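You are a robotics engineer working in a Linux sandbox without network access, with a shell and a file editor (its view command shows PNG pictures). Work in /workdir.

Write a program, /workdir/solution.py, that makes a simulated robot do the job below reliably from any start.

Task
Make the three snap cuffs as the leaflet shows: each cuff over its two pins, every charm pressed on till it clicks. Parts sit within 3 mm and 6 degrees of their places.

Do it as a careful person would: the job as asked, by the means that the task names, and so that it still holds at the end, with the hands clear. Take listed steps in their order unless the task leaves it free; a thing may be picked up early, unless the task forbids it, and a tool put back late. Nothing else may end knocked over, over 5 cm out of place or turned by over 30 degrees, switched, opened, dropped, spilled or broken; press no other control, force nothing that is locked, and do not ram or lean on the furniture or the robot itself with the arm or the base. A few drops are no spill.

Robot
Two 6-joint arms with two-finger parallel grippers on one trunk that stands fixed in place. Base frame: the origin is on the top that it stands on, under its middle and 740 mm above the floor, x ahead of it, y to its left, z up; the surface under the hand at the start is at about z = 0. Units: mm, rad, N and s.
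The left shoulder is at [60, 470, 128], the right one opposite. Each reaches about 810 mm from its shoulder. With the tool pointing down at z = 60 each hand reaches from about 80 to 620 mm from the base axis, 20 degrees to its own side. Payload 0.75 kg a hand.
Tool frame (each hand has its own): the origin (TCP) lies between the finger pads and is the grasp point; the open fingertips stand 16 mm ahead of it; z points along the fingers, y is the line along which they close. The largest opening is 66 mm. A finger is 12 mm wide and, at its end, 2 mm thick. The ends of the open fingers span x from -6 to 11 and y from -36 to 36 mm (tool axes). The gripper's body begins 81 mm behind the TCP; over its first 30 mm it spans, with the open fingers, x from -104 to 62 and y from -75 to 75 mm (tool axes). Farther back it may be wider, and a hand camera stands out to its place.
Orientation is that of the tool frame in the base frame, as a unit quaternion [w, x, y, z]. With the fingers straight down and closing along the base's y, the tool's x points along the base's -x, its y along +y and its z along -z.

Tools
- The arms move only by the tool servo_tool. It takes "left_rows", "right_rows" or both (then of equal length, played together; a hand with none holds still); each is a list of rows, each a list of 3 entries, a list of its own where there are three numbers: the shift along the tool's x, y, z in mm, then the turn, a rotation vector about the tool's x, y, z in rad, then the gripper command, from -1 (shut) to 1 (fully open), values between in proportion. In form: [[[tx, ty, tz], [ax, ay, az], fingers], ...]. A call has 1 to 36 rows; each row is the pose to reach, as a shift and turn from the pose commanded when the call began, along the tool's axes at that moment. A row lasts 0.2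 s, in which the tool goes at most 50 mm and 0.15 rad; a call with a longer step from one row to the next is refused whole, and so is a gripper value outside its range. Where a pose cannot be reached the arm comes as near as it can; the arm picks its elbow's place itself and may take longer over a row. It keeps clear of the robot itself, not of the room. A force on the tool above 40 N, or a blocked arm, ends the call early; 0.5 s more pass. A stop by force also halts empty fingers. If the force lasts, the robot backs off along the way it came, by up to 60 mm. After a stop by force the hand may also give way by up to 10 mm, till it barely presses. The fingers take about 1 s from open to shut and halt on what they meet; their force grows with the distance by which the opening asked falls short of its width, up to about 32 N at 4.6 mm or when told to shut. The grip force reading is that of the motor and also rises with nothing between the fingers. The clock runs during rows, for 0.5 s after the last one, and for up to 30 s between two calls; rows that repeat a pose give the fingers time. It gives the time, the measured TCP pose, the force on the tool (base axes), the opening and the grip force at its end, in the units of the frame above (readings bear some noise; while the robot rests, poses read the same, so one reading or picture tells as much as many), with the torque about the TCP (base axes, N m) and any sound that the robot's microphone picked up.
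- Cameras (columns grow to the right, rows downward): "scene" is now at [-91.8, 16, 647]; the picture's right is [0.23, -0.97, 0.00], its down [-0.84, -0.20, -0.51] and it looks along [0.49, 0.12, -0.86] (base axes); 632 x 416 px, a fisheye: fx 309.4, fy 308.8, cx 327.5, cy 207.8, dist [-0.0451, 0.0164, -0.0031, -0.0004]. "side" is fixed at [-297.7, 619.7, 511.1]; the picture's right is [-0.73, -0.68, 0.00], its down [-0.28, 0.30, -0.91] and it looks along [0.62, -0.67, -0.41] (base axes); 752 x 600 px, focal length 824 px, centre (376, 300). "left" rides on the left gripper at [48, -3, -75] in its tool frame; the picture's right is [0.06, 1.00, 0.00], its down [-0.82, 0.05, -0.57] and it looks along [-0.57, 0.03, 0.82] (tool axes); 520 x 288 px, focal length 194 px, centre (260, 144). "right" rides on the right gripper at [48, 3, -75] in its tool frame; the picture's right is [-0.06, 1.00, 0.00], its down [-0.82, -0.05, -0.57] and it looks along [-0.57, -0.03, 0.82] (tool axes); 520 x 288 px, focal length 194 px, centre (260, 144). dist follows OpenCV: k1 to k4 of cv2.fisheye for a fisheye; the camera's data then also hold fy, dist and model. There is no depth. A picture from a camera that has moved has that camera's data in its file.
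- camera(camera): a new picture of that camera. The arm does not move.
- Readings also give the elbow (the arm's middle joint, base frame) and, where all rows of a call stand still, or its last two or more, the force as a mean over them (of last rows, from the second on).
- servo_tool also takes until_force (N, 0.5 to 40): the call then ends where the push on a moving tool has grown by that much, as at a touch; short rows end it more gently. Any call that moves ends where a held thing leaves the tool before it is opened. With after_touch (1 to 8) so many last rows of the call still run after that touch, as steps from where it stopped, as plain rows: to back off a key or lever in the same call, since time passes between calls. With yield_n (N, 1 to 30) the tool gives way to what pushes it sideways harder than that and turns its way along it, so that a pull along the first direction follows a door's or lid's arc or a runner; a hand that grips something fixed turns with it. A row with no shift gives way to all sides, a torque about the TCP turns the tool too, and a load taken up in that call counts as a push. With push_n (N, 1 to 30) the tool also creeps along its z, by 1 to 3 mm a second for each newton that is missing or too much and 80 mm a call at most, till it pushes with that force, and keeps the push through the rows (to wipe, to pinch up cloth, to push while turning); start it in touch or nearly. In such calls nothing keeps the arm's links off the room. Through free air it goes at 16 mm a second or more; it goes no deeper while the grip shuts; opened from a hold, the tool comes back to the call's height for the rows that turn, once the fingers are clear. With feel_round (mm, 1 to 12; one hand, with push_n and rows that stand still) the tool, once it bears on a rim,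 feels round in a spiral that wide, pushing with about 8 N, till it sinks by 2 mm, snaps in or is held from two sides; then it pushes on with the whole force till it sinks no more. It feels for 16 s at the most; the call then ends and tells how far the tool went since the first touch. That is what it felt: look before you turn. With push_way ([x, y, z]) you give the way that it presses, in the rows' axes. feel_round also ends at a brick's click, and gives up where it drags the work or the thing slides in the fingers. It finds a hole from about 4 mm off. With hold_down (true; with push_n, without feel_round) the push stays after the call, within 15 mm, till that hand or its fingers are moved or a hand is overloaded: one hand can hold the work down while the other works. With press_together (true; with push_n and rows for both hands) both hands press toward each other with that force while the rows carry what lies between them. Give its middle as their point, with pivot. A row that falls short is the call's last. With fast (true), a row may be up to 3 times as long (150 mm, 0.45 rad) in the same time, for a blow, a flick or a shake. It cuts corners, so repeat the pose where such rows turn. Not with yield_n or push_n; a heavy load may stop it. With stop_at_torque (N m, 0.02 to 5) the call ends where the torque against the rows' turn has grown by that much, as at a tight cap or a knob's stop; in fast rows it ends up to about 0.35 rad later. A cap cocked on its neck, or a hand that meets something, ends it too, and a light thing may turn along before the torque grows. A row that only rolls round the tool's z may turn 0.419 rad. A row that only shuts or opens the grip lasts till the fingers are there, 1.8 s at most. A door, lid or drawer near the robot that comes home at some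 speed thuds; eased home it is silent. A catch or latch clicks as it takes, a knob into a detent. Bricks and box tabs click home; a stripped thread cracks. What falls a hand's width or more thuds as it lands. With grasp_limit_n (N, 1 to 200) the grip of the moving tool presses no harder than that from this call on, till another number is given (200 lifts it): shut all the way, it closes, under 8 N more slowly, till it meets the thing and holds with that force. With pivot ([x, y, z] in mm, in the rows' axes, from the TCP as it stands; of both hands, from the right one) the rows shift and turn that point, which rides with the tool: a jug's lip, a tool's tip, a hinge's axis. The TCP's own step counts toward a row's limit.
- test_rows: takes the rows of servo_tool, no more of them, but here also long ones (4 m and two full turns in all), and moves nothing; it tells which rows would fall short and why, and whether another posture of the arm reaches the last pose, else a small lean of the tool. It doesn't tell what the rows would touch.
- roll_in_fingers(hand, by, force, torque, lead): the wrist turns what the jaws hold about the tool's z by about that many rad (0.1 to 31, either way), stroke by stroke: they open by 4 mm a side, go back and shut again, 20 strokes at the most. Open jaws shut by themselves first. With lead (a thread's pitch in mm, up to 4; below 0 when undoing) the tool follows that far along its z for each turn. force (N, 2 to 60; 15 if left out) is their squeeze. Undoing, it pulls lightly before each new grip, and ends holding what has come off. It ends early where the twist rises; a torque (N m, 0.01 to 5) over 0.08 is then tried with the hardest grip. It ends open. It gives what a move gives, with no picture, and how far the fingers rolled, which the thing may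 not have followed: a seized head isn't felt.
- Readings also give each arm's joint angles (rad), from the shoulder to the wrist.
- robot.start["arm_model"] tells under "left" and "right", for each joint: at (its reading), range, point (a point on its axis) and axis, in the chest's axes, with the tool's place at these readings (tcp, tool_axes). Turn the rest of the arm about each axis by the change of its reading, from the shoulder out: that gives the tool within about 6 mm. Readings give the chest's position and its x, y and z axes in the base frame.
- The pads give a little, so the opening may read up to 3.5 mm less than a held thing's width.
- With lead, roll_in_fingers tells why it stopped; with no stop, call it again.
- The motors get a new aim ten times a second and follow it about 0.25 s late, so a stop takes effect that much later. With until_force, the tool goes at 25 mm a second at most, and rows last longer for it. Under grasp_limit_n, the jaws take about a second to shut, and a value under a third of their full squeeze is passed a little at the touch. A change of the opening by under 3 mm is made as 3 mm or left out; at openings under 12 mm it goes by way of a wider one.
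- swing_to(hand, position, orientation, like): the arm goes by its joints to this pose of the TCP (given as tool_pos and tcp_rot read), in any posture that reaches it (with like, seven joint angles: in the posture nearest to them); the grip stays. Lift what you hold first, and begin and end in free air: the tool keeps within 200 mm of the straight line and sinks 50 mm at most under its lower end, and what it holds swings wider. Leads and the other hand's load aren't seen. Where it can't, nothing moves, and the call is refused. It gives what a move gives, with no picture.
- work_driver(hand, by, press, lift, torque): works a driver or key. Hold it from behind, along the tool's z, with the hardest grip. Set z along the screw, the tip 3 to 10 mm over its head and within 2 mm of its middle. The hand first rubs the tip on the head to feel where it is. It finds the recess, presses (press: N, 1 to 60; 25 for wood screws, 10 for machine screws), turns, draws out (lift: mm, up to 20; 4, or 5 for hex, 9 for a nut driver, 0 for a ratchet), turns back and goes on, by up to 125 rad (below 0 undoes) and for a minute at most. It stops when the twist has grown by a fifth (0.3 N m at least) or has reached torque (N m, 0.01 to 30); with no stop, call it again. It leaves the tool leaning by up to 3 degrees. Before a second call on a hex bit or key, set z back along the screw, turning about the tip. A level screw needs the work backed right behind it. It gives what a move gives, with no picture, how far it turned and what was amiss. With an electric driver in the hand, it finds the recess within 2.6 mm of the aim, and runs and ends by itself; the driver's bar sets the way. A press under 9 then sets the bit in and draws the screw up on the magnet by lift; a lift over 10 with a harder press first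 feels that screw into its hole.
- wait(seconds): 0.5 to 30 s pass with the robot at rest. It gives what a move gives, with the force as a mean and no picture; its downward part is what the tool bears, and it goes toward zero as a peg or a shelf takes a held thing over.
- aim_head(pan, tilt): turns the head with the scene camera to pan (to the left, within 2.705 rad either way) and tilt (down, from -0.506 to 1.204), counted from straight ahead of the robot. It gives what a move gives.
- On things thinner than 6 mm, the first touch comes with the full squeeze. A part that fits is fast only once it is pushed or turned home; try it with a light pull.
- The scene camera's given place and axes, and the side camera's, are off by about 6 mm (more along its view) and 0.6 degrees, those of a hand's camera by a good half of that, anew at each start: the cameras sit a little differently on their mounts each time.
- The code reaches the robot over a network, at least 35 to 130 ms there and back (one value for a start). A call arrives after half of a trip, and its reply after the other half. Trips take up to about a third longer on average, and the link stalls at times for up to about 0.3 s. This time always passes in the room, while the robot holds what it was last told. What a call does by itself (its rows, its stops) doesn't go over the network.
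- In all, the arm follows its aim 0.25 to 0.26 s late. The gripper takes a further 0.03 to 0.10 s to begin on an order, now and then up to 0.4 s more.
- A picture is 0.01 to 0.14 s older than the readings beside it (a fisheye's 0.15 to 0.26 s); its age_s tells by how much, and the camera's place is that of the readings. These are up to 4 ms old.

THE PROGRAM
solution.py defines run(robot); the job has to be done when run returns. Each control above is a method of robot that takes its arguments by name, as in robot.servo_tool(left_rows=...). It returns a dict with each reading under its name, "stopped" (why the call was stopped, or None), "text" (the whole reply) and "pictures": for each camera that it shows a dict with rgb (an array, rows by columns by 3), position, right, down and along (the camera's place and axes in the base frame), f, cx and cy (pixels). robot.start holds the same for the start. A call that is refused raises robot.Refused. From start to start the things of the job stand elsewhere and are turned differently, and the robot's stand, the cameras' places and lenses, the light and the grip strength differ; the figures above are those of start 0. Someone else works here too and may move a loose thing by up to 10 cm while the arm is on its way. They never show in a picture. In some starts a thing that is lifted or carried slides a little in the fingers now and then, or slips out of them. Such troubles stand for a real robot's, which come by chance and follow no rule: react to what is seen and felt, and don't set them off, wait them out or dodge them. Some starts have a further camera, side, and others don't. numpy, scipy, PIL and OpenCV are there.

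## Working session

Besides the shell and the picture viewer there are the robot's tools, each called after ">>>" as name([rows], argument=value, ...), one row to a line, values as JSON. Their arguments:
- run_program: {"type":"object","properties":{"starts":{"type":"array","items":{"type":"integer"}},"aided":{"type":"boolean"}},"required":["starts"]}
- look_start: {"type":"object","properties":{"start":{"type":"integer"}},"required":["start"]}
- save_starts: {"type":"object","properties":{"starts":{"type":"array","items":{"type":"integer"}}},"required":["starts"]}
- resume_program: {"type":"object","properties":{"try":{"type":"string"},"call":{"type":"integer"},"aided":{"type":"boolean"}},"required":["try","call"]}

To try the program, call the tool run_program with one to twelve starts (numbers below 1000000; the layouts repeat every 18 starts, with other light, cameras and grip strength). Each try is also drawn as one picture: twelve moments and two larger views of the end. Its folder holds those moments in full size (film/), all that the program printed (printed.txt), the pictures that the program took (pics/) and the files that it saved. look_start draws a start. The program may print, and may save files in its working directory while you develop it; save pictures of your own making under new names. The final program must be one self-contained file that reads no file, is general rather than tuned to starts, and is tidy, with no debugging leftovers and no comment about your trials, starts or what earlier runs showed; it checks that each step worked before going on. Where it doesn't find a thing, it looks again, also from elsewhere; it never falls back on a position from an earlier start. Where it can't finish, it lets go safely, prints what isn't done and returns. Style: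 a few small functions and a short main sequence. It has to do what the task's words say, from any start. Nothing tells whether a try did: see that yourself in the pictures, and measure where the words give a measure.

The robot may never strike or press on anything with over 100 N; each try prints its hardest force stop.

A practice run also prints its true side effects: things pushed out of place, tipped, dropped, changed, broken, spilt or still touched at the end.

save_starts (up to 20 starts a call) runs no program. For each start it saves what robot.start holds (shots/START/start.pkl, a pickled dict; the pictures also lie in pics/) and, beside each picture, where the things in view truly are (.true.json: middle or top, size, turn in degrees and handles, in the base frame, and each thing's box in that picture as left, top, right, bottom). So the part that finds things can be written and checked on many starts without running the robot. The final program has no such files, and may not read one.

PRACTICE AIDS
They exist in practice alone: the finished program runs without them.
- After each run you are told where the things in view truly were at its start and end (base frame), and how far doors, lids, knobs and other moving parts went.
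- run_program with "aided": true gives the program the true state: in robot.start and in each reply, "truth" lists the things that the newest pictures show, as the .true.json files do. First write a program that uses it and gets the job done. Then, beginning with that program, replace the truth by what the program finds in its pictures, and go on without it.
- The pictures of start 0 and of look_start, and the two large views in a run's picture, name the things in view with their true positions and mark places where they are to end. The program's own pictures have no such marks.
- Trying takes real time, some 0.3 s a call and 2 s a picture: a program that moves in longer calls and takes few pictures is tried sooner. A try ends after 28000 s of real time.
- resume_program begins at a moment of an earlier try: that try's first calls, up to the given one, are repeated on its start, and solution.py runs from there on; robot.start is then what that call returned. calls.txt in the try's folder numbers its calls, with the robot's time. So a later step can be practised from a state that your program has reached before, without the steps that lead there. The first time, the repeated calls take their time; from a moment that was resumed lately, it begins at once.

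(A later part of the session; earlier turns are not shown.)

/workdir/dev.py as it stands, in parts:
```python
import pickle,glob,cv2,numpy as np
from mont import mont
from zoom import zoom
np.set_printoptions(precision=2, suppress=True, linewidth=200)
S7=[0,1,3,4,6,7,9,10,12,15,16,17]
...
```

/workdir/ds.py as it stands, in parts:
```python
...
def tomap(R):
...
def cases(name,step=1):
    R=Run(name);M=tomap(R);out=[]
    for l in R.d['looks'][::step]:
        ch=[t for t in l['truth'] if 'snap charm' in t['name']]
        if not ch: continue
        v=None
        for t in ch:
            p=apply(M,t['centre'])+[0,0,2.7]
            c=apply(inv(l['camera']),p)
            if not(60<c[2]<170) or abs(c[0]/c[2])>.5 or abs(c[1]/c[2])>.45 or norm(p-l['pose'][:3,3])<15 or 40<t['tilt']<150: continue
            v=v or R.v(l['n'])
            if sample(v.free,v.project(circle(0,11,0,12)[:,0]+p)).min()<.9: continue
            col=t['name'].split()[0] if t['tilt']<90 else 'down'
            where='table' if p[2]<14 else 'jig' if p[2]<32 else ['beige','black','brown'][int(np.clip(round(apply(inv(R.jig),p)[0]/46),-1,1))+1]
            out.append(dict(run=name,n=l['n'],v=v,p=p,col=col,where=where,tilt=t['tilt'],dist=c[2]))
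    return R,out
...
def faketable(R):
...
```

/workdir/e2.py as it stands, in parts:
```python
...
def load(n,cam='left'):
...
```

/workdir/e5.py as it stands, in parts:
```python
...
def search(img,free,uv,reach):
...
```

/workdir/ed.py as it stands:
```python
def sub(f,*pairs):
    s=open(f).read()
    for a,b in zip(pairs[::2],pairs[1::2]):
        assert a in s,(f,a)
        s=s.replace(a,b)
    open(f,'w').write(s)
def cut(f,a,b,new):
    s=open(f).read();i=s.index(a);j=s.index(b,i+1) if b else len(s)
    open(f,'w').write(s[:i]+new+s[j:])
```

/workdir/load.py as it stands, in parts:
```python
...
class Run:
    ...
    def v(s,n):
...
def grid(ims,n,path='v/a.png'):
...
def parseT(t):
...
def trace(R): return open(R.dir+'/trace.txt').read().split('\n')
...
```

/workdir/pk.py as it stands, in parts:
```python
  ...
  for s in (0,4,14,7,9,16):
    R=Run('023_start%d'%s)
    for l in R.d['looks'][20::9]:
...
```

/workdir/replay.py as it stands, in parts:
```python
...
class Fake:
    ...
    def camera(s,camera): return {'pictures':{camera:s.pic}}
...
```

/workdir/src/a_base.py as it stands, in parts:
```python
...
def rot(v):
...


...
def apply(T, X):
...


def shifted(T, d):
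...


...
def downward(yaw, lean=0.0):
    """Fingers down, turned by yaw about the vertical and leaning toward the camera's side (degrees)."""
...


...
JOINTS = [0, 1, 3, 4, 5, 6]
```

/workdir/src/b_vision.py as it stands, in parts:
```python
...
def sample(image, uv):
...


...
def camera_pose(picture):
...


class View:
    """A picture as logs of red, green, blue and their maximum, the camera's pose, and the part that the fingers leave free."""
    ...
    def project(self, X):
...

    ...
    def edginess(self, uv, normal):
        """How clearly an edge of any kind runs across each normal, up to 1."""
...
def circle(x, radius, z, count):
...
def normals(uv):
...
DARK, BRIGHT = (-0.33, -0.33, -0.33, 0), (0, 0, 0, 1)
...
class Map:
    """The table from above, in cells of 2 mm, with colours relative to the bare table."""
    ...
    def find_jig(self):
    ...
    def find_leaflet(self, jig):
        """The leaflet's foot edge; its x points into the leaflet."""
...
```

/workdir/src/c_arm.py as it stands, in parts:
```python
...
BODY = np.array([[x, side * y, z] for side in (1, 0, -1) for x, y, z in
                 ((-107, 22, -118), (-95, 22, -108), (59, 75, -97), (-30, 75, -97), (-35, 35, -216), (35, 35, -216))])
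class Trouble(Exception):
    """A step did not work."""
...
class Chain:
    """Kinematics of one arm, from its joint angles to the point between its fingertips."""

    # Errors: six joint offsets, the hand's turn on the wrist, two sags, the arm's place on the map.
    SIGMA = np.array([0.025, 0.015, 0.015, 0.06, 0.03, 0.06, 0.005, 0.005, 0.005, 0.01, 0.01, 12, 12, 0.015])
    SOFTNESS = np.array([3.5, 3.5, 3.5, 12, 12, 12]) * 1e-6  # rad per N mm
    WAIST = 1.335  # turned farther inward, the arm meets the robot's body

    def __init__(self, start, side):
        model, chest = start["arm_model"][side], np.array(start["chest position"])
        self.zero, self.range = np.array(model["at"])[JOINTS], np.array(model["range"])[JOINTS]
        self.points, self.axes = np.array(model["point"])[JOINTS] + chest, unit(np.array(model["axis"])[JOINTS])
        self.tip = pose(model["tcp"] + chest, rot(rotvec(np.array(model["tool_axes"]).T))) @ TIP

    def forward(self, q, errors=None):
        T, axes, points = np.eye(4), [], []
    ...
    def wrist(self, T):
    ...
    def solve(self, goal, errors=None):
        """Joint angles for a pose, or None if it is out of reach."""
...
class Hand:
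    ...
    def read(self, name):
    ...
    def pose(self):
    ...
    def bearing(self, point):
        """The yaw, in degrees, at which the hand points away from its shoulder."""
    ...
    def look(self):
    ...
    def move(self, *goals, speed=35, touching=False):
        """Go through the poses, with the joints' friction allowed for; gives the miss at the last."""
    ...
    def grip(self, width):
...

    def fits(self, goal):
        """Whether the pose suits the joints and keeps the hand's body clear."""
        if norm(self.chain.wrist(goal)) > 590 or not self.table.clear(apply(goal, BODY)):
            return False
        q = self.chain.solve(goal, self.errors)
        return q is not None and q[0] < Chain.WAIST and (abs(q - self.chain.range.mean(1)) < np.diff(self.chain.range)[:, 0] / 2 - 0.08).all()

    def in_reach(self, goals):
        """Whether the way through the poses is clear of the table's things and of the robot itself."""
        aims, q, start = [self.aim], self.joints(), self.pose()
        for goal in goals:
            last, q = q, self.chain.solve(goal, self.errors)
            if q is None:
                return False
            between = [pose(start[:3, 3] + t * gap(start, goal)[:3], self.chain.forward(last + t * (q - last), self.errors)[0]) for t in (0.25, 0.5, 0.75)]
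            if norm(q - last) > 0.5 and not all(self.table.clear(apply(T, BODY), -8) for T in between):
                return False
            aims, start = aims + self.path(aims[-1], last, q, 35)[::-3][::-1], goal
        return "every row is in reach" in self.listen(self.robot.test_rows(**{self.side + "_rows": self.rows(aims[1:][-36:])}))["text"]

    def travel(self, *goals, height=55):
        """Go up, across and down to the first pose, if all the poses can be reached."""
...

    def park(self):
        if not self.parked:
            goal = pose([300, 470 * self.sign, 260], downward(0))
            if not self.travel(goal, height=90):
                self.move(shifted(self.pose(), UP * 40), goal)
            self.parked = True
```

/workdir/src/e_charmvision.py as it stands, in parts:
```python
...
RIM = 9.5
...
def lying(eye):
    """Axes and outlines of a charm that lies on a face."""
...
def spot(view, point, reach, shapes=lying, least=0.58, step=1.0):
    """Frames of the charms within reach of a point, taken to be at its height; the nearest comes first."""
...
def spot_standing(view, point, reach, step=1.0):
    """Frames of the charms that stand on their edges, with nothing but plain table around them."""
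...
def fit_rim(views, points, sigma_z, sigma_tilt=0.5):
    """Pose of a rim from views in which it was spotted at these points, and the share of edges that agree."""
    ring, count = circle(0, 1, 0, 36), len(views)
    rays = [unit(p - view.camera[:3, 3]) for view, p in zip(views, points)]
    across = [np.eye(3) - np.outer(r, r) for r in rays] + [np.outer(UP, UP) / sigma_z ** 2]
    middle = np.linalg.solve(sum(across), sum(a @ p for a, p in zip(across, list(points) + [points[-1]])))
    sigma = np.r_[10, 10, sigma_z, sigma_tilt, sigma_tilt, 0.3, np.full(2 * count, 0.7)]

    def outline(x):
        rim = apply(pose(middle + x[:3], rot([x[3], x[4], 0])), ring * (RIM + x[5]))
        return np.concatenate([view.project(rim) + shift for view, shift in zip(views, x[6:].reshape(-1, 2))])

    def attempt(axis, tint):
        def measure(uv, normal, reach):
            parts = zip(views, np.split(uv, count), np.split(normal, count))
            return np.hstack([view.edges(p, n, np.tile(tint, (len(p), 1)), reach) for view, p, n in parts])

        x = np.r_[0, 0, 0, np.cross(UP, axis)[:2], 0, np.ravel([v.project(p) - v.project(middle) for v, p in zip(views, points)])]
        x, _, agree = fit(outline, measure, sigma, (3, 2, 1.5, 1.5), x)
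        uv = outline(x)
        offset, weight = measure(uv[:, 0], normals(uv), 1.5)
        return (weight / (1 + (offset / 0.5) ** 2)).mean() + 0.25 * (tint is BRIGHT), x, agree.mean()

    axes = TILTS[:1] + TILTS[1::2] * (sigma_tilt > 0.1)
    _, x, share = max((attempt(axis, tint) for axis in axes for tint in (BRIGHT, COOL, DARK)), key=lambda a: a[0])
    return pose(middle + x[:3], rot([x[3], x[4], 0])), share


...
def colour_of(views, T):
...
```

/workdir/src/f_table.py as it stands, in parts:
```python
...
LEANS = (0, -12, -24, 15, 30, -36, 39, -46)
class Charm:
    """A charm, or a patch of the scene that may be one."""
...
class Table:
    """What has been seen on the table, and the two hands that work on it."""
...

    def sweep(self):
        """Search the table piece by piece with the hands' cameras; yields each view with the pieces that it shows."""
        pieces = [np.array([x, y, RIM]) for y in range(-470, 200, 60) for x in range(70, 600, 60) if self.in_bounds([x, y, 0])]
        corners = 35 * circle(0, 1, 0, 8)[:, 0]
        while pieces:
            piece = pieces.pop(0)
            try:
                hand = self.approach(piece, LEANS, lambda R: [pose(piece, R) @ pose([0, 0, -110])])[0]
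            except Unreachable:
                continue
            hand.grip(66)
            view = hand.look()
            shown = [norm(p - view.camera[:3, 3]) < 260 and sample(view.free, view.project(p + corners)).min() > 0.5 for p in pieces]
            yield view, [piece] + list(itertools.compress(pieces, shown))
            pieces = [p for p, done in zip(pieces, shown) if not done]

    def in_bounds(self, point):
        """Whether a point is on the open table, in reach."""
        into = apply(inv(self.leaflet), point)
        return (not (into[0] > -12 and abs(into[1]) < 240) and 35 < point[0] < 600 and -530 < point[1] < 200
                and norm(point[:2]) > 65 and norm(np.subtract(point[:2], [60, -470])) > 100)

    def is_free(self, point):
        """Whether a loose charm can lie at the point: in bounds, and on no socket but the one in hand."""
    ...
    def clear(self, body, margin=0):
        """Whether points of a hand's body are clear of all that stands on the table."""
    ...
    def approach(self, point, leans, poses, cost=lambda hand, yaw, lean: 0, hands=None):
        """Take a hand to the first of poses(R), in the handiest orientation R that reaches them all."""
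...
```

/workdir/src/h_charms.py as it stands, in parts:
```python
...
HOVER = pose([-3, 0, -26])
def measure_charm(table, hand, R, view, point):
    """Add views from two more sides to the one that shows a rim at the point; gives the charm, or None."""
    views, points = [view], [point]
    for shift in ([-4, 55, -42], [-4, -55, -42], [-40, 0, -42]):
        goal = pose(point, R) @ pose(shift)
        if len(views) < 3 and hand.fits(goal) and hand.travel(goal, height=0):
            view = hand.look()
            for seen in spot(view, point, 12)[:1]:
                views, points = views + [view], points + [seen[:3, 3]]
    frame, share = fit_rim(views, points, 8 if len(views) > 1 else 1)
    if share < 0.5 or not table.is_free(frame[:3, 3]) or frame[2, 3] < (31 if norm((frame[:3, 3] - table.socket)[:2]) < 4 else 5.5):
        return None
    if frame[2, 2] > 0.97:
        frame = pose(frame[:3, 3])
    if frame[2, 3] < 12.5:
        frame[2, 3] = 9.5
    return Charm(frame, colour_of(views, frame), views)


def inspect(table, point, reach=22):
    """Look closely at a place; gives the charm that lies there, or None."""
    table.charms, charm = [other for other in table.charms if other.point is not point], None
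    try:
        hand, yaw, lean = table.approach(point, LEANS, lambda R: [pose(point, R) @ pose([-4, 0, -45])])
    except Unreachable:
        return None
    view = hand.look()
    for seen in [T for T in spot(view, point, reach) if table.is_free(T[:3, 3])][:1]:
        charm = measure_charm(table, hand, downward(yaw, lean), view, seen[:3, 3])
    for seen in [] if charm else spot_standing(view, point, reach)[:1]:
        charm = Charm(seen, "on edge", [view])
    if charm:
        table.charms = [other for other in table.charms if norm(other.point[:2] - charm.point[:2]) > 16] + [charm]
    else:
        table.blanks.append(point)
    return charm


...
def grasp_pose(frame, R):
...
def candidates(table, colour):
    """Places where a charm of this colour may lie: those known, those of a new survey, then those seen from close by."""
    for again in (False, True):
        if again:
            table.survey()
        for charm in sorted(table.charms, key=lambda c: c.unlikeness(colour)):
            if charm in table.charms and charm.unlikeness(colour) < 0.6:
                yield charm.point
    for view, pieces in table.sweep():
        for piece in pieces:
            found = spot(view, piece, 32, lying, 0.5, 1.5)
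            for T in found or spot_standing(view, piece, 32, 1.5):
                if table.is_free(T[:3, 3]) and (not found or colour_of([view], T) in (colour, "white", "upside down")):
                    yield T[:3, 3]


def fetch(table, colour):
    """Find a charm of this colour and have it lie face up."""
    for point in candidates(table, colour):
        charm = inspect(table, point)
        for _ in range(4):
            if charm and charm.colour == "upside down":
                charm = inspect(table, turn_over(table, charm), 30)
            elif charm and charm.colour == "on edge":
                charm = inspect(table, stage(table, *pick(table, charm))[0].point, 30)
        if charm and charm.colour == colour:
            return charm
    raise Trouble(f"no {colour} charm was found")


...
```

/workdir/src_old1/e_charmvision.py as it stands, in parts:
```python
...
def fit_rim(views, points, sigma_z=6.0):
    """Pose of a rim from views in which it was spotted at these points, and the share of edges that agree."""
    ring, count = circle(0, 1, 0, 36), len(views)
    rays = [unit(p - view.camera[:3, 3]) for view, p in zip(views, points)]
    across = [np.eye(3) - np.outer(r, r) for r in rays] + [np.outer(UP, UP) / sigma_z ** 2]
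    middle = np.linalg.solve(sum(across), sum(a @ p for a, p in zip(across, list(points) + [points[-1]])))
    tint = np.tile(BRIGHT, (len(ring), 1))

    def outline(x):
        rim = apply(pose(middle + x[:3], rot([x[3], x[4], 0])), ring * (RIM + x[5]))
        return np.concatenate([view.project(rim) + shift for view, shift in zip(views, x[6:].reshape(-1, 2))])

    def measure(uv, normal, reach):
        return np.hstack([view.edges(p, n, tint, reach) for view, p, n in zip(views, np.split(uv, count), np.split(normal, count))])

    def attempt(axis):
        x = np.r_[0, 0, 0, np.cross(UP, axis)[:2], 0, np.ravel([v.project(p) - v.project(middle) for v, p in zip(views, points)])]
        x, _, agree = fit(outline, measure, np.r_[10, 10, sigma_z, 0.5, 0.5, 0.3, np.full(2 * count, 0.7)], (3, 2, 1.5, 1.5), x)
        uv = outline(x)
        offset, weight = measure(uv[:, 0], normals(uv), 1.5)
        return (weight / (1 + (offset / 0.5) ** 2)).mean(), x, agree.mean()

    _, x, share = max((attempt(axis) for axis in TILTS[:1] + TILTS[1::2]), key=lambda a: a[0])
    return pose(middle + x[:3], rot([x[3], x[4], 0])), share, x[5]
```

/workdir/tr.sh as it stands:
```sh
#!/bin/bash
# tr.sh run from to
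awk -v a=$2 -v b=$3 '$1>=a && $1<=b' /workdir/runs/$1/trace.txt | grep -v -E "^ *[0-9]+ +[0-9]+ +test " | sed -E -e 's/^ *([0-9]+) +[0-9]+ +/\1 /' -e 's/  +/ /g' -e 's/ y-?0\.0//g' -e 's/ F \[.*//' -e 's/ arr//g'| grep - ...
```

```bash
cd /workdir; ./tr.sh 026_start7 324 540 'park|settle|grip|move|approach|\[\] lying|\[\] standing' 150 | tail -32; ./tr.sh 026_start9 384 392 XX 300; grep SWEEP runs/026_start7/trace.txt | head -12 | cut -c1-150
```

```text
470 spot -> v470 [[-3. 3. 0.]]
473 spot -> v473 [[ 0. -1. 0.]]
473 rim -> [v470 v473] T(455.7 24.4 10.3 t1) [ 0.7 -0.6 -1.7] 1.00
473 inspect -> Charm(purple T(455.7 24.4 9.5 t0) n2) TRUE purple [460.0, 10.0, 7.0] t0
473 inspect [ 302. -126. 12.]
478 spot -> v478 [[22. -1. 0.]]
481 spot -> v481 [[1. 0. 0.]]
484 spot -> v484 [[ 2. -2. 0.]]
484 rim -> [v478 v481 v484] T(325.6 -126.5 9.9 y-0.7 t22) [ 1.6 0.5 -2.1] 0.94
484 inspect -> Charm(red T(325.6 -126.5 9.5 y-0.7 t22) n3) TRUE red [325.0, -138.0, 7.0] t23
512 spot -> v512 [[19. -9.5 0. ]] lying
512 spot -> v512 [[5.5 8.5 0. ] [-32. 5.5 0. ]] lying
512 inspect [ 315.5 -281.5 9.5]
515 spot -> v515 [[-1. 1. 0.]]
518 spot -> v518 [[ 0. -2. 0.]]
521 spot -> v521 [[-2. 0. 0.]]
521 rim -> [v515 v518 v521] T(314.3 -281.0 13.9 t1) [-0.2 -0.5 4.4] 1.00
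521 inspect -> Charm(upside down T(314.3 -281.0 13.9 t0) n3) TRUE teal [323.0, -370.0, 7.0] t0
521 turn_over Charm(upside down T(314.3 -281.0 13.9 t0) n3)
521 pick Charm(upside down T(314.3 -281.0 13.9 t0) n3)
524 close_on R T(314.3 -281.0 13.9 t0)
525 spot -> v525 [[1. 0. 0.]] lying
525 rim -> [v525] T(314.9 -280.5 13.8 t0) [-0.5 0.5 -0.1] 1.00
535 close_on R T(314.3 -281.0 13.9 t0)
537 close_on !! Trouble('a charm is no longer where it was seen')
537 pick !! Trouble('a charm is no longer where it was seen')
537 turn_over !! Trouble('a charm is no longer where it was seen')
537 fetch !! Trouble('a charm is no longer where it was seen')
537 TROUBLE a charm is no longer where it was seen
537 let_go 
539 fetch red
539 inspect [ 325.6 -126.5 9.5]
384 grip -> 32 32.30
385 STOOD red [ 148. -180. 9.5] 73.14
388 >> right hand out of reach, approached as far as the arm can: row 11 (row 11: the arm can't take that pose from this postur
388 move T(300.0 -470.0 260.0 y180.0 t0) miss [ 152.4 -290.5 198.9 -28.3 38.9 -69.8]
391 survey -> v391 T(310.0 -20.0 0.0 t0) (92,-286,0.3) (116,-310,0.2) (160,-328,0.0) (164,-344,0.2) (164,-132,0.0) (170,-368,0.1) (184,-218,0.0) (220,132,0.1) (240,-122,0.2) (240,82,0.3) (276,-272,0.3) (292,-166,0.0) (308,-142,0.4) (308,104,0.4) (408,-122,0.0) (432,-270,0.0) (432,-16,0.0) (504,-172,
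391 inspect [ 148. -180. 9.5] 30
 104   182 SWEEP v104 5 [[190, -470], [250, -470], [310, -470], [190, -410], [190, -350]]
 108   186 SWEEP v108 5 [[370, -470], [430, -470], [490, -470], [370, -410], [370, -350]]
 112   191 SWEEP v112 3 [[550, -470], [550, -410], [550, -350]]
 116   197 SWEEP v116 2 [[250, -410], [310, -410]]
 120   201 SWEEP v120 2 [[430, -410], [490, -410]]
 124   207 SWEEP v124 3 [[70, -350], [130, -350], [70, -290]]
 128   212 SWEEP v128 4 [[250, -350], [310, -350], [310, -290], [190, -230]]
 132   217 SWEEP v132 2 [[430, -350], [490, -350]]
 136   222 SWEEP v136 4 [[130, -290], [190, -290], [130, -230], [130, -170]]
 140   226 SWEEP v140 2 [[250, -290], [310, -230]]
 144   229 SWEEP v144 4 [[370, -290], [430, -290], [430, -230], [310, -170]]
 148   233 SWEEP v148 3 [[490, -290], [550, -290], [550, -230]]
```

```bash
cd /workdir; ./tr.sh 026_start7 521 537 XX 150;  ./tr.sh 026_start7 324 345 'park|settle|grip|move|approach' 150| head -20; cat > t.py <<'E'
from load import *
R=Run('026_start7')
ims=[cv2.resize(R.v(n).picture['rgb'][...,::-1],None,fx=1.4,fy=1.4) for n in (512,515,525,128)]
grid(ims,2)
E
python t.py
```

```text
521 spot -> v521 [[-2. 0. 0.]]
521 rim -> [v515 v518 v521] T(314.3 -281.0 13.9 t1) [-0.2 -0.5 4.4] 1.00
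521 inspect -> Charm(upside down T(314.3 -281.0 13.9 t0) n3) TRUE teal [323.0, -370.0, 7.0] t0
521 turn_over Charm(upside down T(314.3 -281.0 13.9 t0) n3)
521 pick Charm(upside down T(314.3 -281.0 13.9 t0) n3)
523 approach -> R yaw 37 (0) lean 0
524 grip -> 32 32.00
524 close_on R T(314.3 -281.0 13.9 t0)
525 spot -> v525 [[1. 0. 0.]] lying
525 rim -> [v525] T(314.9 -280.5 13.8 t0) [-0.5 0.5 -0.1] 1.00
526 settle -> [-0.2 0.6 -1.4 0. -0.1 -0.1]
527 move T(314.9 -280.5 8.8 y-143.4 t0) miss [-1.5 -0.2 -0.2 -0.2 0.3 0.1]
529 settle -> [-1. 0.1 -0.4 -0. 0.1 -0.1]
530 grip -> 0 12.80
531 grip -> 32 31.80
534 approach -> R yaw 7 (-30) lean 0
535 grip -> 32 31.80
535 close_on R T(314.3 -281.0 13.9 t0)
536 spot -> v536 [] lying
537 close_on !! Trouble('a charm is no longer where it was seen')
537 pick !! Trouble('a charm is no longer where it was seen')
537 turn_over !! Trouble('a charm is no longer where it was seen')
537 fetch !! Trouble('a charm is no longer where it was seen')
537 TROUBLE a charm is no longer where it was seen
537 let_go 
324 spot -> v324 [[ 0. -1. 0.]]
324 rim -> [v318 v321 v324] T(214.1 -160.4 10.3 t1) [ 0.1 -0.4 0.8] 0.98
324 inspect -> Charm(white T(214.1 -160.4 9.5 t0) n3) TRUE white [213.0, -170.0, 7.0] t0
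324 SEEN Charm(white T(214.1 -160.4 9.5 t0) n3)
324 fetch green
324 inspect [ 440. -104. 12.]
327 spot -> v327 [[-4. 0. 0.]]
330 spot -> v330 [[0. 1. 0.]]
330 rim -> [v327 v330] T(436.7 -103.3 10.1 t1) [ 0.7 0.7 -1.9] 1.00
330 inspect -> Charm(white T(436.7 -103.3 9.5 t0) n2) TRUE white [437.0, -116.0, 7.0] t0
330 inspect [ 330. -360. 12.]
333 spot -> v333 [[-3. 0. 0.]]
336 spot -> v336 [[1. 1. 0.]]
339 spot -> v339 [[ 0. -2. 0.]]
339 rim -> [v333 v336 v339] T(327.4 -360.1 10.0 t1) [ 0.4 -0.1 -2. ] 1.00
339 inspect -> Charm(teal T(327.4 -360.1 9.5 t0) n3) TRUE teal [323.0, -370.0, 7.0] t0
339 inspect [102. 30. 12.]
342 spot -> v342 [[-3. 0. 0.]]
345 spot -> v345 [[2. 0. 0.]]
345 rim -> [v342 v345] T(98.6 30.6 10.1 t3) [-0.4 0.6 -1.9] 1.00
```

View /workdir/v/a.png

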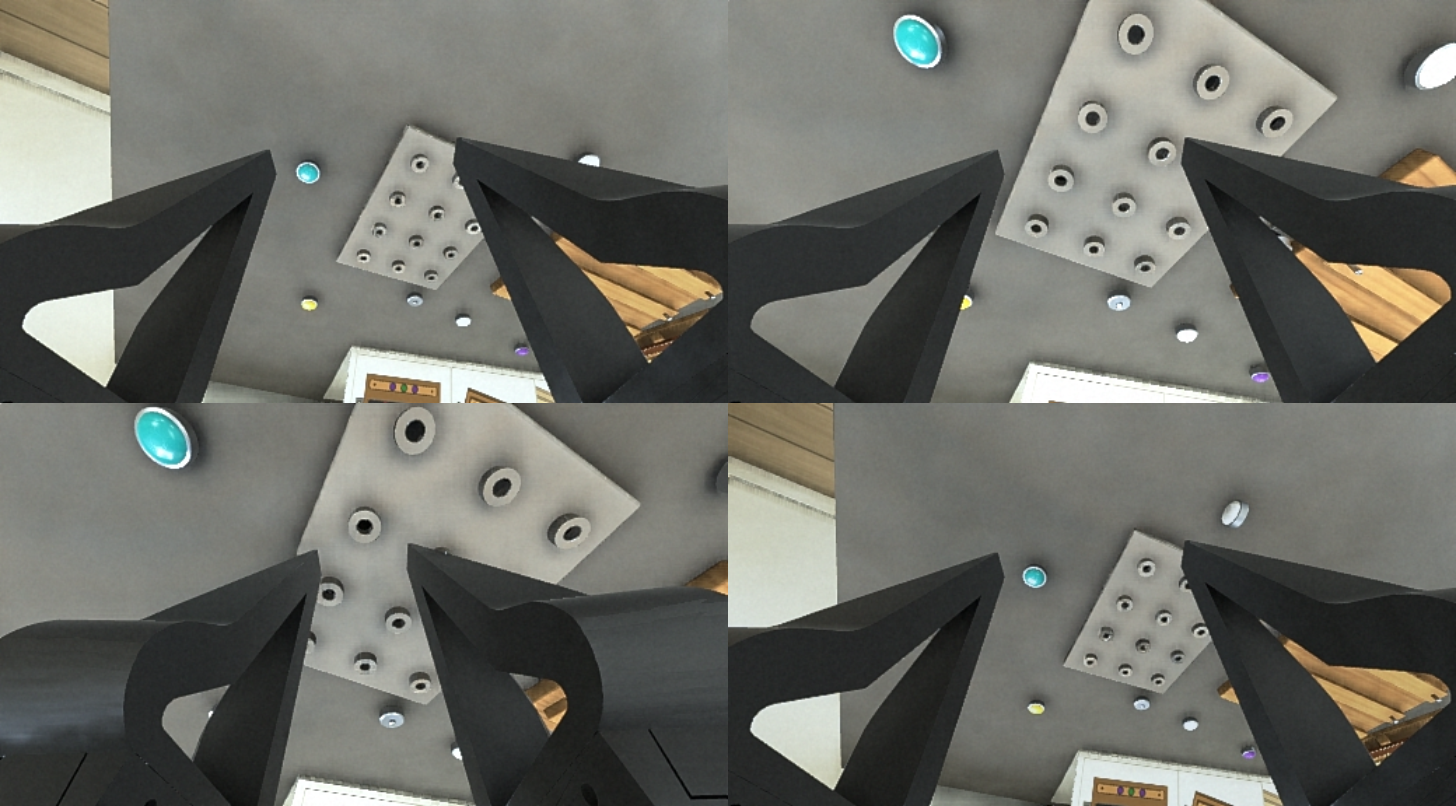

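```bash
cd /workdir; cat > t.py <<'E'
from ds import *
import collections
def peak(v,p,reach,step=1.5):
    steps = np.arange(-reach, reach + 0.1, step);grid = np.stack(np.meshgrid(steps, steps, [0]), -1)[:, :, 0] + p
    sc=[v.edginess(v.project(grid[..., None, :] + o[:, 0]), normals(v.project(o + p))).mean(-1) for a,o in lying(0)]
    return cv2.GaussianBlur(np.max(sc, 0), (0, 0), 0.6 / step).max()
A=collections.defaultdict(list)
for s in (9,16,7,4):
    R=Run('026_start%d'%s);R0=Run('023_start%d'%s);M=tomap(R0)
    ns=[int(re.search(r'v(\d+)',l).group(1)) for l in trace(R) if 'SWEEP' in l]
    for n in ns:
        v=R.v(n)
        for t in v.truth:
            p=apply(M,t['centre'])
            if 'snap charm' in t['name'] and not 40<t['tilt']<150:
                p[2]=9.5;d=norm(p-v.camera[:3,3])
                if d<420 and sample(v.free,v.project(circle(0,16,0,12)[:,0]+p)).min()>.9: A['down' if t['tilt']>90 else 'up',int(d//40*40)].append(peak(v,p,15))
            if 'charm board' in t['name']:
                p[2]=9.5;d=norm(p-v.camera[:3,3])
                if d<420 and sample(v.free,v.project(circle(0,16,0,12)[:,0]+p)).min()>.9: A['board',int(d//40*40)].append(peak(v,p,33))
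for k in sorted(A): print(k,len(A[k]),np.percentile(A[k],[0,10,50,90,100]))
# radii
import load
src=open('src/e_charmvision.py').read().replace('rot([x[3], x[4], 0])), share','rot([x[3], x[4], 0])), share, x[5]');exec(src)
out=[]
for name in glob.glob('runs/026_*')+['runs/023_start0','runs/023_start14','runs/023_start9']:
    R=Run(name[5:])
    L=trace(R)
    for i,l in enumerate(L):
        m=re.search(r'rim -> \[(v\d+ v.*?)\] (T\(.*?\))',l)
        if m and 'Charm(' in L[i+1] and (name<'runs/026' and int(l.split()[0])<1100 or name>'runs/026'):
            vs=[R.v(int(x[1:])) for x in m.group(1).split()];p=parseT(l)[:3,3];ps=[spot(v,p,5,lying,.2)[0][:3,3] for v in vs]
            T,sh,r=fit_rim(vs,ps,8);out.append((r,sh,re.search(r'Charm\((.*?) T',L[i+1]).group(1),name[5:],l.split()[0]))
out.sort();print(len(out),[(round(o[0],2),)+o[2:] for o in out[:12]]);print(np.percentile([o[0] for o in out],[25,50,75,100]),np.percentile([o[1] for o in out],[0,5,25]));print([round(o[0],2) for o in out if 'ups' in o[2]])
E
time python t.py 2>&1 | sed 's/np.float64//g'
```

```text
('board', 200) 7 [0.51 0.52 0.58 0.65 0.72]
('board', 240) 6 [0.46 0.46 0.52 0.62 0.67]
('board', 280) 2 [0.46 0.46 0.5  0.53 0.54]
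('board', 360) 1 [0.56 0.56 0.56 0.56 0.56]
('board', 400) 1 [0.71 0.71 0.71 0.71 0.71]
('down', 160) 1 [0.93 0.93 0.93 0.93 0.93]
('down', 200) 15 [0.48 0.78 0.99 1.   1.  ]
('down', 240) 10 [0.39 0.48 0.69 0.99 1.  ]
('down', 280) 9 [0.46 0.53 0.64 0.91 0.95]
('down', 320) 6 [0.65 0.78 0.96 0.99 0.99]
('down', 360) 7 [0.36 0.49 0.8  0.99 1.  ]
('down', 400) 3 [0.61 0.67 0.91 0.98 1.  ]
('up', 160) 2 [0.94 0.94 0.96 0.98 0.99]
('up', 200) 73 [0.83 0.91 0.98 1.   1.  ]
('up', 240) 50 [0.67 0.74 0.97 1.   1.  ]
('up', 280) 47 [0.55 0.69 0.89 0.99 1.  ]
('up', 320) 28 [0.46 0.59 0.79 0.99 0.99]
('up', 360) 25 [0.41 0.51 0.7  0.97 0.99]
('up', 400) 20 [0.38 0.42 0.64 0.95 0.98]
86 [((-2.44), 'upside down', '026_start7', '521'), ((-0.42), 'upside down', '026_start9', '269'), ((-0.41), 'white', '026_start4', '60'), ((-0.37), 'upside down', '023_start9', '886'), ((-0.2), 'teal', '026_start7', '345'), ((-0.16), 'white', '023_start14', '342'), ((-0.16), 'upside down', '026_start9', '400'), ((-0.15), 'upside down', '023_start9', '495'), ((-0.11), 'white', '026_start4', '302'), ((-0.1), 'teal', '026_start7', '438'), ((-0.08), 'white', '023_start14', '368'), ((-0.06), 'white', '023_start14', '414')]
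[0.02 0.08 0.13 0.42] [0.73 0.79 0.89]
[(-2.44), (-0.42), (-0.37), (-0.16), (-0.15)]
real	0m28.955s
user	0m28.057s
sys	0m0.613s
```

```bash
cd /workdir; grep -h "test " runs/026_*/trace.txt | cut -c1-150; awk '$1>=380 && $1<=400' runs/026_start9/trace.txt | cut -c1-160 | grep -v survey; python - <<'E'
from load import *
R=Run('026_start9')
for s in R.d['sends']:
    if 383<=s['n']<=394: print(s['n'],np.array(s['r']['right_joint angles'])[JOINTS],s['pose'][:3,3])
E
sed -n 410,425p runs/026_start9/calls.txt | cut -c1-200
```

```text
 403   609     test right hand would fall short: row 24, 25 (row 24: the arm would meet the robot's body; short by 2.0 mm and 0.08
 404   609     test right hand would fall short: row 26, 27 (row 26: the arm would meet the robot's body; short by 2.0 mm and 0.08
 405   609     test right hand would fall short: row 23, 24 (row 23: the arm would meet the robot's body; short by 4.0 mm and 0.19
 406   609     test right hand would fall short: row 25, 26 (row 25: the arm would meet the robot's body; short by 4.0 mm and 0.19
 407   609     test right hand would fall short: row 24, 25, 26 (row 24: the arm would meet the robot's body; short by 6.0 mm and 
 408   609     test right hand would fall short: row 25, 26, 27 (row 25: the arm would meet the robot's body; short by 5.0 mm and 
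 409   609     test right hand would fall short: row 19, 20, 21, 22 (row 19: the arm would meet the robot's body; short by 4.0 mm 
 410   609     test right hand would fall short: row 24, 25, 26, 27 (row 24: the arm would meet the robot's body; short by 4.0 mm 
 386   579     test right hand would fall short: row 2, 3, 4, 5, 6, 7, 8, 9 (row 2: the arm can't take that pose from this posture
 387   579     test right hand would fall short: row 2, 3, 4 (row 2: the arm can't take that pose from this posture; short by 28.0
 381   571     move T(149.5 -179.8 7.8 y-106.9 t46) miss [-0.5 -1.1 -1.  -0.3  0.  -0.2] F [-3.5 -5.2  2. ]
 382   573     move T(150.1 -178.7 8.8 y-106.7 t46) miss [ 0.  -0.3 -0.1 -0.1 -0.  -0.1] F [-2.6 -3.6  5.2]
 383   575     grip -> 28 28.20
 383   575 quarter_turn -> [ 149.3 -179.2    9.5]
 384   577 grip -> 32 32.30
 385   579 STOOD red [ 148.  -180.     9.5] 73.14
 386   579     test right hand would fall short: row 2, 3, 4, 5, 6, 7, 8, 9 (row 2: the arm can't take that pose from this posture
 387   579     test right hand would fall short: row 2, 3, 4 (row 2: the arm can't take that pose from this posture; short by 28.0
 388   582     >> right hand out of reach, approached as far as the arm can: row 11 (row 11: the arm can't take that pose from this postur
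 388   582     move T(300.0 -470.0 260.0 y180.0 t0) miss [ 152.4 -290.5  198.9  -28.3   38.9  -69.8] F [-4.9  4.1 -2.9]
 391   584 inspect  [ 148.  -180.     9.5] 30
 393   594     move T(149.2 -176.2 54.5 y-106.9 t0) miss [-1.6 -3.5 -6.6 -0.9  0.2  0.3] F [1.1 3.9 1. ]
 393   594   approach -> R yaw 73 (0) lean 0
 394   594   spot -> v394 [[ -2. -17.   0.]]
 397   596   spot -> v397 [[ 0. -1.  0.]]
 400   598   spot -> v400 [[0. 0. 0.]]
 400   598   rim -> [v394 v397 v400] T(146.3 -197.7 8.5 y-0.0 t3) [ 0.3 -0.7 -1. ] 0.74
 400   598 inspect -> Charm(upside down T(146.3 -197.7 9.5 y0.0 t0) n3) TRUE red [142.0, -191.0, 7.0] t180
 400   598 SEEN Charm(upside down T(146.3 -197.7 9.5 y0.0 t0) n3)
 400   598 let_go 
383 [ 1.28 -0.09  2.8  -0.04 -0.36  0.04] [ 149.31 -179.22    7.69]
384 [ 1.28 -0.09  2.8  -0.05 -0.36  0.05] [ 149.18 -178.79    8.01]
385 [ 1.28 -0.21  2.77 -0.11 -0.2   0.11] [ 148.22 -178.42   30.32]
388 [ 1.31 -0.36  2.72  1.08 -0.01 -1.06] [ 147.59 -179.48   61.14]
393 [ 1.29 -0.    2.1  -0.01  1.03  0.03] [ 150.72 -172.66   61.11]
```

```bash
cd /workdir; python - <<'E'
from ed import *
sub('src/e_charmvision.py','''        return (weight / (1 + (offset / 0.5) ** 2)).mean() + 0.25 * (tint is BRIGHT), x, agree.mean()
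''','''        right_size = abs(x[5]) < 1
        return right_size * ((weight / (1 + (offset / 0.5) ** 2)).mean() + 0.25 * (tint is BRIGHT)), x, right_size * agree.mean()
''')
E
ls shots | head -30; ls shots/0; cat > t.py <<'E'
from load import *
import json
out=pickle.load(open('runs/024_start0/map.pkl','rb'))
for lean in (-46,):
    for r in range(260,560,40):
        print(r,' '.join('%5.2f/%4.1f'%(qs[0][4],qs[0][3]) for l,rr,t,qs,n,x in out if l==lean and rr==r and 0<=t<=105))
class Fake:
    def __init__(s,st): s.start=st
for s in range(18):
    st=pickle.load(open('shots/%d/start.pkl'%s,'rb'));t=Table(Fake(st));p=st['pictures']['scene'];v=View(p,camera_pose(p))
    t.jig=Map(v,10).find_jig()[0];t.leaflet=Map(v,0).find_leaflet(t.jig)[0]
    tr={}
    for f in glob.glob('shots/%d/pics/*.true.json'%s)+glob.glob('shots/%d/*.true.json'%s):
        j=json.load(open(f));j=j if isinstance(j,list) else j.get('things',j)
        for x in j:
            if 'snap charm' in x['name']: tr[tuple(x['centre'])]=x
    txt=''
    for c,x in tr.items():
        if not(c[0]<190 or c[0]>470): continue
        n=[0,0];p=np.array(c,float)+[0,0,2.5]
        for h in t.hands:
            for turn in range(-135,136,15):
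                for lean in LEANS:
                    R=downward(h.bearing(p)+turn,lean);gs=[grasp_pose(pose(p),R)@T for T in(HOVER,pose())]
                    if all(h.fits(g) for g in gs):
                        n[0]+=1;n[1]+=all(h.chain.solve(g)[4]>.25 for g in gs)
        if n[1]<40: txt+=' (%d,%d):%d/%d'%(c[0],c[1],n[1],n[0])
    print(s,len(tr),txt)
E
time python t.py
```

```text
0
1
10
11
12
13
14
15
16
17
2
3
4
5
6
7
8
9
pics
start.pkl
260 -0.19/ 0.0  0.48/ 1.7  0.74/ 1.4  0.90/ 1.2  1.03/ 1.0  1.16/ 0.8  1.28/ 0.7  1.39/ 0.6
300 -0.25/ 0.0  0.43/ 1.9  0.67/ 1.5  0.85/ 1.2  1.01/ 1.0  1.15/ 0.8  1.29/ 0.7  1.42/ 0.6
340 -0.26/ 0.0  0.40/ 2.0  0.62/ 1.5  0.81/ 1.2  0.99/ 1.0  1.16/ 0.9  1.31/ 0.7  1.46/ 0.6
380 -0.23/ 0.0  0.37/ 2.0  0.58/ 1.5  0.79/ 1.2  0.98/ 1.0  1.17/ 0.9  1.35/ 0.7  1.51/ 0.6
420 -0.19/ 0.0  0.33/ 2.0  0.56/ 1.5  0.78/ 1.2  0.99/ 1.0  1.19/ 0.9  1.38/ 0.7  1.58/ 0.6
460 -0.14/ 0.0  0.30/ 1.9  0.54/ 1.4  0.77/ 1.2  1.00/ 1.0  1.22/ 0.9  1.43/ 0.7  1.65/ 0.6
500 -0.08/ 0.0  0.28/ 1.7  0.53/ 1.4  0.78/ 1.1  1.02/ 1.0  1.26/ 0.9  1.50/ 0.8  1.76/ 0.7
540 -0.02/ 0.0  0.27/ 1.4  0.53/ 1.2  0.79/ 1.1  1.05/ 0.9  1.31/ 0.8  1.59/ 0.8
0 10 
1 10 
2 10 
3 10  (68,-162):34/34
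4 9 
5 10  (95,-158):37/38 (98,-78):30/30
6 10  (480,-131):29/29
7 10  (103,24):37/37 (67,-132):31/31
8 10  (60,-149):28/28
9 10  (498,-161):38/40
10 10 
11 10 
12 10  (476,-275):26/28
13 10  (510,-236):31/33
14 10 
15 10 
16 10 
17 10  (81,-93):36/36
real	0m53.330s
user	0m53.233s
sys	0m0.138s
```

```bash
cd /workdir; python - <<'E'
from ed import *
cut('src/c_arm.py','    def fits','    def in_reach','''    def fits(self, goal):
        """Whether the pose suits the joints and keeps the hand's body clear."""
        if norm(self.chain.wrist(goal)) > 590 or not self.table.clear(apply(goal, BODY)):
            return False
        q = self.chain.solve(goal, self.errors)
        return q is not None and (self.chain.low < q).all() and (q < self.chain.high).all()

''')
sub('src/c_arm.py','''    WAIST = 1.335  # turned farther inward, the arm meets the robot's body
''','','''        self.zero, self.range = np.array(model["at"])[JOINTS], np.array(model["range"])[JOINTS]
''','''        self.zero = np.array(model["at"])[JOINTS]
        self.low, self.high = (np.array(model["range"])[JOINTS] + [0.08, -0.08]).T
        self.high[0] = 1.335  # turned farther inward, the arm meets the robot's body
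        self.low[4] = 0.4  # a straighter wrist spins its roll joints
''')
cut('src/c_arm.py','    def park',None,'''    def park(self):
        goal = pose([300, 470 * self.sign, 260], downward(0))
        if not self.parked and not self.travel(goal, height=90):
            if norm(self.move(shifted(self.pose(), [20, 0, 40]), goal)[:3]) > 60:
                raise Trouble(f"the {self.side} hand could not get out of the way")
        self.parked = True
''')
cut('src/f_table.py','    def sweep','    def in_bounds','''    def sweep(self):
        """Search the table piece by piece with the hands' cameras; yields each piece with a view that shows it."""
        pieces = np.array([[x, y, RIM] for y in range(-490, 200, 40) for x in range(60, 600, 40) if self.in_bounds([x, y, 0])])
        while len(pieces):
            distances = norm(pieces[:, None] - pieces, axis=-1)
            aim = np.argmax((distances < 130).sum(1))
            shown = distances[aim] == 0
            try:
                hand = self.approach(pieces[aim], LEANS, lambda R: [pose(pieces[aim], R) @ pose([0, 0, -120])])[0]
                hand.grip(66)
                view = hand.look()
                corners = view.project(pieces[:, None] + circle(0, 30, 0, 8)[:, 0])
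                shown |= (norm(pieces - view.camera[:3, 3], axis=1) < 280) & (sample(view.free, corners).min(1) > 0.5)
                yield from ((piece, view) for piece in pieces[shown])
            except Unreachable:
                pass
            pieces = pieces[~shown]

''')
cut('src/h_charms.py','    for view, pieces in table.sweep','def fetch','''    for piece, view in table.sweep():
        frames = [fit_rim([view], [T[:3, 3]], 1) for T in spot(view, piece, 22, lying, 0.45, 1.5)]
        frames = [T for T, share in frames if share > 0.5 and colour_of([view], T) in (colour, "white", "upside down")]
        for T in frames + spot_standing(view, piece, 22, 1.5):
            if table.is_free(T[:3, 3]) and all(norm(T[:2, 3] - charm.point[:2]) > 15 for charm in table.charms if charm.colour):
                yield T[:3, 3]


''')
E
cat > t.py <<'E'
from ds import *
import collections
# sweep detector on recorded sweep views
for s in (9,16,7,4):
    R=Run('026_start%d'%s);R0=Run('023_start%d'%s);M=tomap(R0);t=faketable(R);t0=time.time()
    ns=[int(re.search(r'v(\d+)',l).group(1)) for l in trace(R) if 'SWEEP' in l]
    pieces = np.array([[x, y, RIM] for y in range(-490, 200, 40) for x in range(60, 600, 40) if t.in_bounds([x, y, 0])]);N=len(pieces)
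    hits=[];used=0
    for n in ns[::-1]:
        view=R.v(n)
        corners = view.project(pieces[:, None] + circle(0, 30, 0, 8)[:, 0])
        shown = (norm(pieces - view.camera[:3, 3], axis=1) < 280) & (sample(view.free, corners).min(1) > 0.5);used+=shown.any()
        for piece in pieces[shown]:
            frames = [fit_rim([view], [T[:3, 3]], 1) for T in spot(view, piece, 22, lying, 0.45, 1.5)]
            hits+=[(T[:3,3],colour_of([view],T),n,sh) for T,sh in frames if sh>.5]+[(T[:3,3],'edge',n,0) for T in spot_standing(view,piece,22,1.5)]
        pieces=pieces[~shown]
        if not len(pieces): break
    tr={}
    for n in ns:
        for x in R.v(n).truth:
            if 'snap charm' in x['name']: tr[tuple(x['centre'])]=x
    ok=np.zeros(len(hits),bool);txt=''
    for c,x in tr.items():
        k=[norm(h[0][:2]-apply(M,c)[:2])<15 for h in hits];ok|=k
        txt+=' %s%d:%s'%(x['name'][:3],x['tilt'],','.join(h[1][:3] for h,a in zip(hits,k) if a))
    print(s,N,len(pieces),used,'%.0fs'%(time.time()-t0),txt);print('   FP',[(h[0][:2].astype(int).tolist(),h[1][:3],round(float(h[3]),2)) for h,a in zip(hits,ok) if not a])
E
time python t.py
```

```text
9 218 8 38 23s  tea0:tea yel0:yel,yel tea0:tea red180:ups whi180:ups whi180:ups red0:red pur0:pur,edg,pur gre0:gre,gre pur0:pur
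   FP [([219, 210], 'yel', 0.78), ([240, 209], 'yel', 0.64), ([305, 105], 'ups', 0.69), ([360, 202], 'yel', 0.64), ([338, 184], 'ups', 0.97), ([306, 186], 'ups', 0.94), ([274, 187], 'ups', 0.97), ([373, -56], 'yel', 0.92), ([373, -65], 'yel', 0.86), ([373, -34], 'yel', 0.94), ([371, -213], 'ups', 0.53), ([262, -212], 'ups', 0.56), ([299, -211], 'ups', 0.67), ([308, -119], 'yel', 0.94), ([306, -150], 'ups', 0.61), ([371, -292], 'ups', 0.56), ([305, -154], 'ups', 0.78), ([259, -250], 'ups', 0.53), ([298, -250], 'ups', 0.56)]
16 209 7 35 23s  tea0:tea yel0:yel tea0:tea red0:red whi90:ups whi0:whi,edg,whi red0:red pur180:ups gre0:gre,edg,gre,edg pur0:pur
   FP [([243, 127], 'ups', 0.94), ([280, 125], 'ups', 0.92), ([316, 122], 'ups', 0.92), ([280, 125], 'ups', 0.92), ([316, 122], 'ups', 0.92), ([200, 154], 'yel', 0.69), ([200, 154], 'yel', 0.69), ([243, 127], 'ups', 0.94), ([246, 173], 'ups', 1.0), ([243, 127], 'ups', 0.94), ([280, 125], 'ups', 0.89), ([282, 170], 'ups', 1.0), ([320, 167], 'ups', 0.89), ([282, 170], 'ups', 1.0), ([280, 125], 'ups', 0.86), ([203, 199], 'yel', 0.64), ([246, 173], 'ups', 1.0), ([282, 170], 'ups', 1.0), ([305, 213], 'ups', 0.94), ([282, 170], 'ups', 1.0), ([320, 167], 'ups', 0.92), ([200, 192], 'yel', 0.64), ([340, 147], 'yel', 0.72), ([316, 172], 'ups', 1.0), ([380, 164], 'yel', 0.53), ([361, 193], 'yel', 0.69), ([243, 131], 'ups', 0.86), ([345, 190], 'yel', 0.56), ([360, 189], 'yel', 0.67), ([341, 215], 'ups', 0.92), ([320, 171], 'ups', 0.97), ([34, 46], 'ups', 0.72), ([384, 167], 'yel', 0.56), ([480, -29], 'whi', 0.75), ([328, -259], 'ups', 0.53), ([260, -188], 'whi', 0.53), ([324, -296], 'ups', 0.53), ([324, -296], 'ups', 0.53), ([245, -254], 'ups', 0.56), ([261, -189], 'ups', 0.58), ([282, -339], 'ups', 0.56), ([323, -336], 'ups', 0.64), ([282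, -339], 'ups', 0.58), ([245, -294], 'ups', 0.56), ([285, -295], 'ups', 0.53), ([205, -253], 'ups', 0.56), ([244, -252], 'ups', 0.56)]
7 219 5 44 23s  tea0:tea yel0:yel tea0:tea red23:red whi0:whi,edg,whi,edg whi90:ups,edg red0:red,edg pur0:pur,pur gre180:ups pur0:pur
   FP [([293, 129], 'ups', 0.67), ([383, 157], 'yel', 0.75), ([288, 188], 'ups', 0.97), ([323, 177], 'ups', 0.94), ([323, 177], 'ups', 0.94), ([300, 132], 'ups', 0.75), ([257, 199], 'ups', 0.97), ([398, 199], 'yel', 0.53), ([385, -193], 'ups', 0.56), ([353, -236], 'ups', 0.61), ([392, -234], 'ups', 0.56), ([309, -202], 'ups', 0.61), ([298, -128], 'ups', 0.53), ([273, -204], 'ups', 0.64), ([346, -197], 'ups', 0.67), ([385, -192], 'ups', 0.58), ([388, -233], 'ups', 0.56), ([279, -284], 'ups', 0.72), ([356, -276], 'ups', 0.72), ([275, -244], 'ups', 0.61), ([313, -239], 'ups', 0.67), ([391, -273], 'ups', 0.69), ([278, -283], 'ups', 0.64)]
4 214 6 42 24s  tea0:tea yel0:yel,yel tea0:tea red0:red,red whi90: whi0:whi,whi red0:red,red,red,red pur0:pur,edg gre0:gre pur180:ups
   FP [([330, 169], 'ups', 0.97), ([365, 159], 'ups', 0.94), ([365, 159], 'ups', 0.94), ([294, 179], 'ups', 0.89), ([330, 169], 'ups', 0.97), ([342, 213], 'ups', 1.0), ([378, 207], 'ups', 0.97), ([440, 186], 'yel', 0.56), ([518, -67], 'whi', 0.58), ([521, -33], 'whi', 0.61), ([509, -163], 'whi', 0.53), ([512, -190], 'whi', 0.92), ([511, -152], 'whi', 0.53), ([511, -149], 'whi', 0.53), ([506, -196], 'whi', 0.53), ([310, -134], 'whi', 0.61), ([253, -164], 'ups', 0.58), ([267, -247], 'ups', 0.58), ([228, -212], 'ups', 0.67), ([260, -206], 'ups', 0.53), ([197, -257], 'ups', 0.53), ([158, -271], 'ups', 0.53), ([155, -271], 'ups', 0.58)]
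real	1m34.710s
user	1m34.178s
sys	0m0.397s
```

```bash
cd /workdir; python - <<'E'
from ed import *
sub('src/h_charms.py','if share < 0.5 or not','if share < 0.66 or not','spot(view, piece, 22, lying, 0.45, 1.5)','spot(view, piece, 22, lying, 0.5, 1.5)','if share > 0.5 and colour_of','if share > 0.66 and colour_of',
'''if table.is_free(T[:3, 3])][:1]:
        charm = measure_charm''','''if table.is_free(T[:3, 3])][:2]:
        charm = charm or measure_charm''')
E
cat > t.py <<'E'
from ds import *
R=Run('026_start7');vs=[R.v(n) for n in (515,518,521)]
for T in spot(vs[0],np.array([314,-281,9.5]),60,lying,0.5):
    ps=[spot(v,T[:3,3],12,lying,0.58) for v in vs];k=[i for i in range(3) if ps[i]]
    if k: F,sh=fit_rim([vs[i] for i in k],[ps[i][0][:3,3] for i in k],8 if len(k)>1 else 1);print(T[:3,3],k,F[:3,3],sh)
import collections
A=collections.defaultdict(list)
for s in (4,7,9,16):
    R,cs=cases('023_start%d'%s,1)
    for c in cs:
        if c['where']=='beige' or c['col']=='down':
            ps=spot(c['v'],c['p'],7);A[c['where']].append(fit_rim([c['v']],[ps[0][:3,3]],.3,.02)[1] if ps else -1)
for k in A: print(k,np.sort(A[k])[:25])
E
time python t.py
```

```text
[ 314.  -280.     9.5] [0, 1] [ 305.55 -282.15   30.18] 0.2777777777777778
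[ 278.  -284.     9.5] [0, 1] [ 279.18 -283.85    6.89] 0.3333333333333333
[ 354.  -278.     9.5] [0] [ 352.28 -277.12    9.28] 0.5
[ 272.  -245.     9.5] [0] [ 270.65 -242.92    9.3 ] 0.5277777777777778
table [0.5  0.61 0.64 0.67 0.72 0.72 0.72 0.72 0.78 0.81 0.81 0.81 0.81 0.83 0.83 0.83 0.83 0.83 0.89 0.89 0.89 0.89 0.92 0.92 0.92]
beige [0.44 0.53 0.58 0.69 0.69 0.69 0.72 0.75 0.78 0.78 0.81 0.81 0.81 0.83 0.83 0.89 0.89 0.89 0.89 0.92]
real	0m24.653s
user	0m21.897s
sys	0m2.476s
```

```bash
cd /workdir; python - <<'E'
s=open('t.py').read()
s=s.replace("import collections","import collections").replace("from ds import *","from ds import *\ndef edg(vs,F):\n    return np.mean([v.edginess(uv[:,0],normals(uv)).mean() for v in vs for uv in [v.project(apply(F,circle(0,RIM,0,36)))]])").replace("F[:3,3],sh)","F[:3,3],sh,edg([vs[i] for i in k],F))")
s=s.replace("A[c['where']].append(fit_rim([c['v']],[ps[0][:3,3]],.3,.02)[1] if ps else -1)","F,sh=fit_rim([c['v']],[ps[0][:3,3]],.3,.02);A[c['where']].append((sh,edg([c['v']],F)))").replace("np.sort(A[k])[:25]","np.array(sorted(A[k])[:12]).T")
open('t.py','w').write(s)
E
time python t.py
```

```text
[ 314.  -280.     9.5] [0, 1] [ 305.55 -282.15   30.18] 0.2777777777777778 -0.18833792472864408
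[ 278.  -284.     9.5] [0, 1] [ 279.18 -283.85    6.89] 0.3333333333333333 0.36826915507056546
[ 354.  -278.     9.5] [0] [ 352.28 -277.12    9.28] 0.5 0.5406286763724001
[ 272.  -245.     9.5] [0] [ 270.65 -242.92    9.3 ] 0.5277777777777778 0.6497575981333327
table [[0.5  0.61 0.64 0.67 0.72 0.72 0.72 0.72 0.78 0.81 0.81 0.81]
 [0.74 0.8  0.59 0.76 0.77 0.78 0.93 0.99 0.69 0.87 0.92 0.93]]
beige [[0.44 0.53 0.58 0.69 0.69 0.69 0.72 0.75 0.78 0.78 0.81 0.81]
 [0.59 0.76 0.86 0.86 0.87 0.88 0.88 0.99 0.72 0.98 0.82 0.89]]
real	0m24.176s
user	0m22.605s
sys	0m1.681s
```

```bash
cd /workdir; python - <<'E'
from ed import *
sub('src/h_charms.py','''    frame, share = fit_rim(views, points, 8 if len(views) > 1 else 1)
    if share < 0.66 or not table.is_free(frame[:3, 3]) or frame[2, 3] < (31 if norm((frame[:3, 3] - table.socket)[:2]) < 4 else 5.5):
''','''    frame, share = fit_rim(views, points, 8 if len(views) > 1 else 1)
    lowest = 31 if norm((frame[:3, 3] - table.socket)[:2]) < 4 else 5.5
    if share < (0.52 if len(views) > 1 else 0.66) or frame[2, 3] < lowest or not table.is_free(frame[:3, 3]):
''','if share > 0.66 and colour_of','if share > 0.6 and colour_of')
E
./mk
```

```text
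(no output)
```

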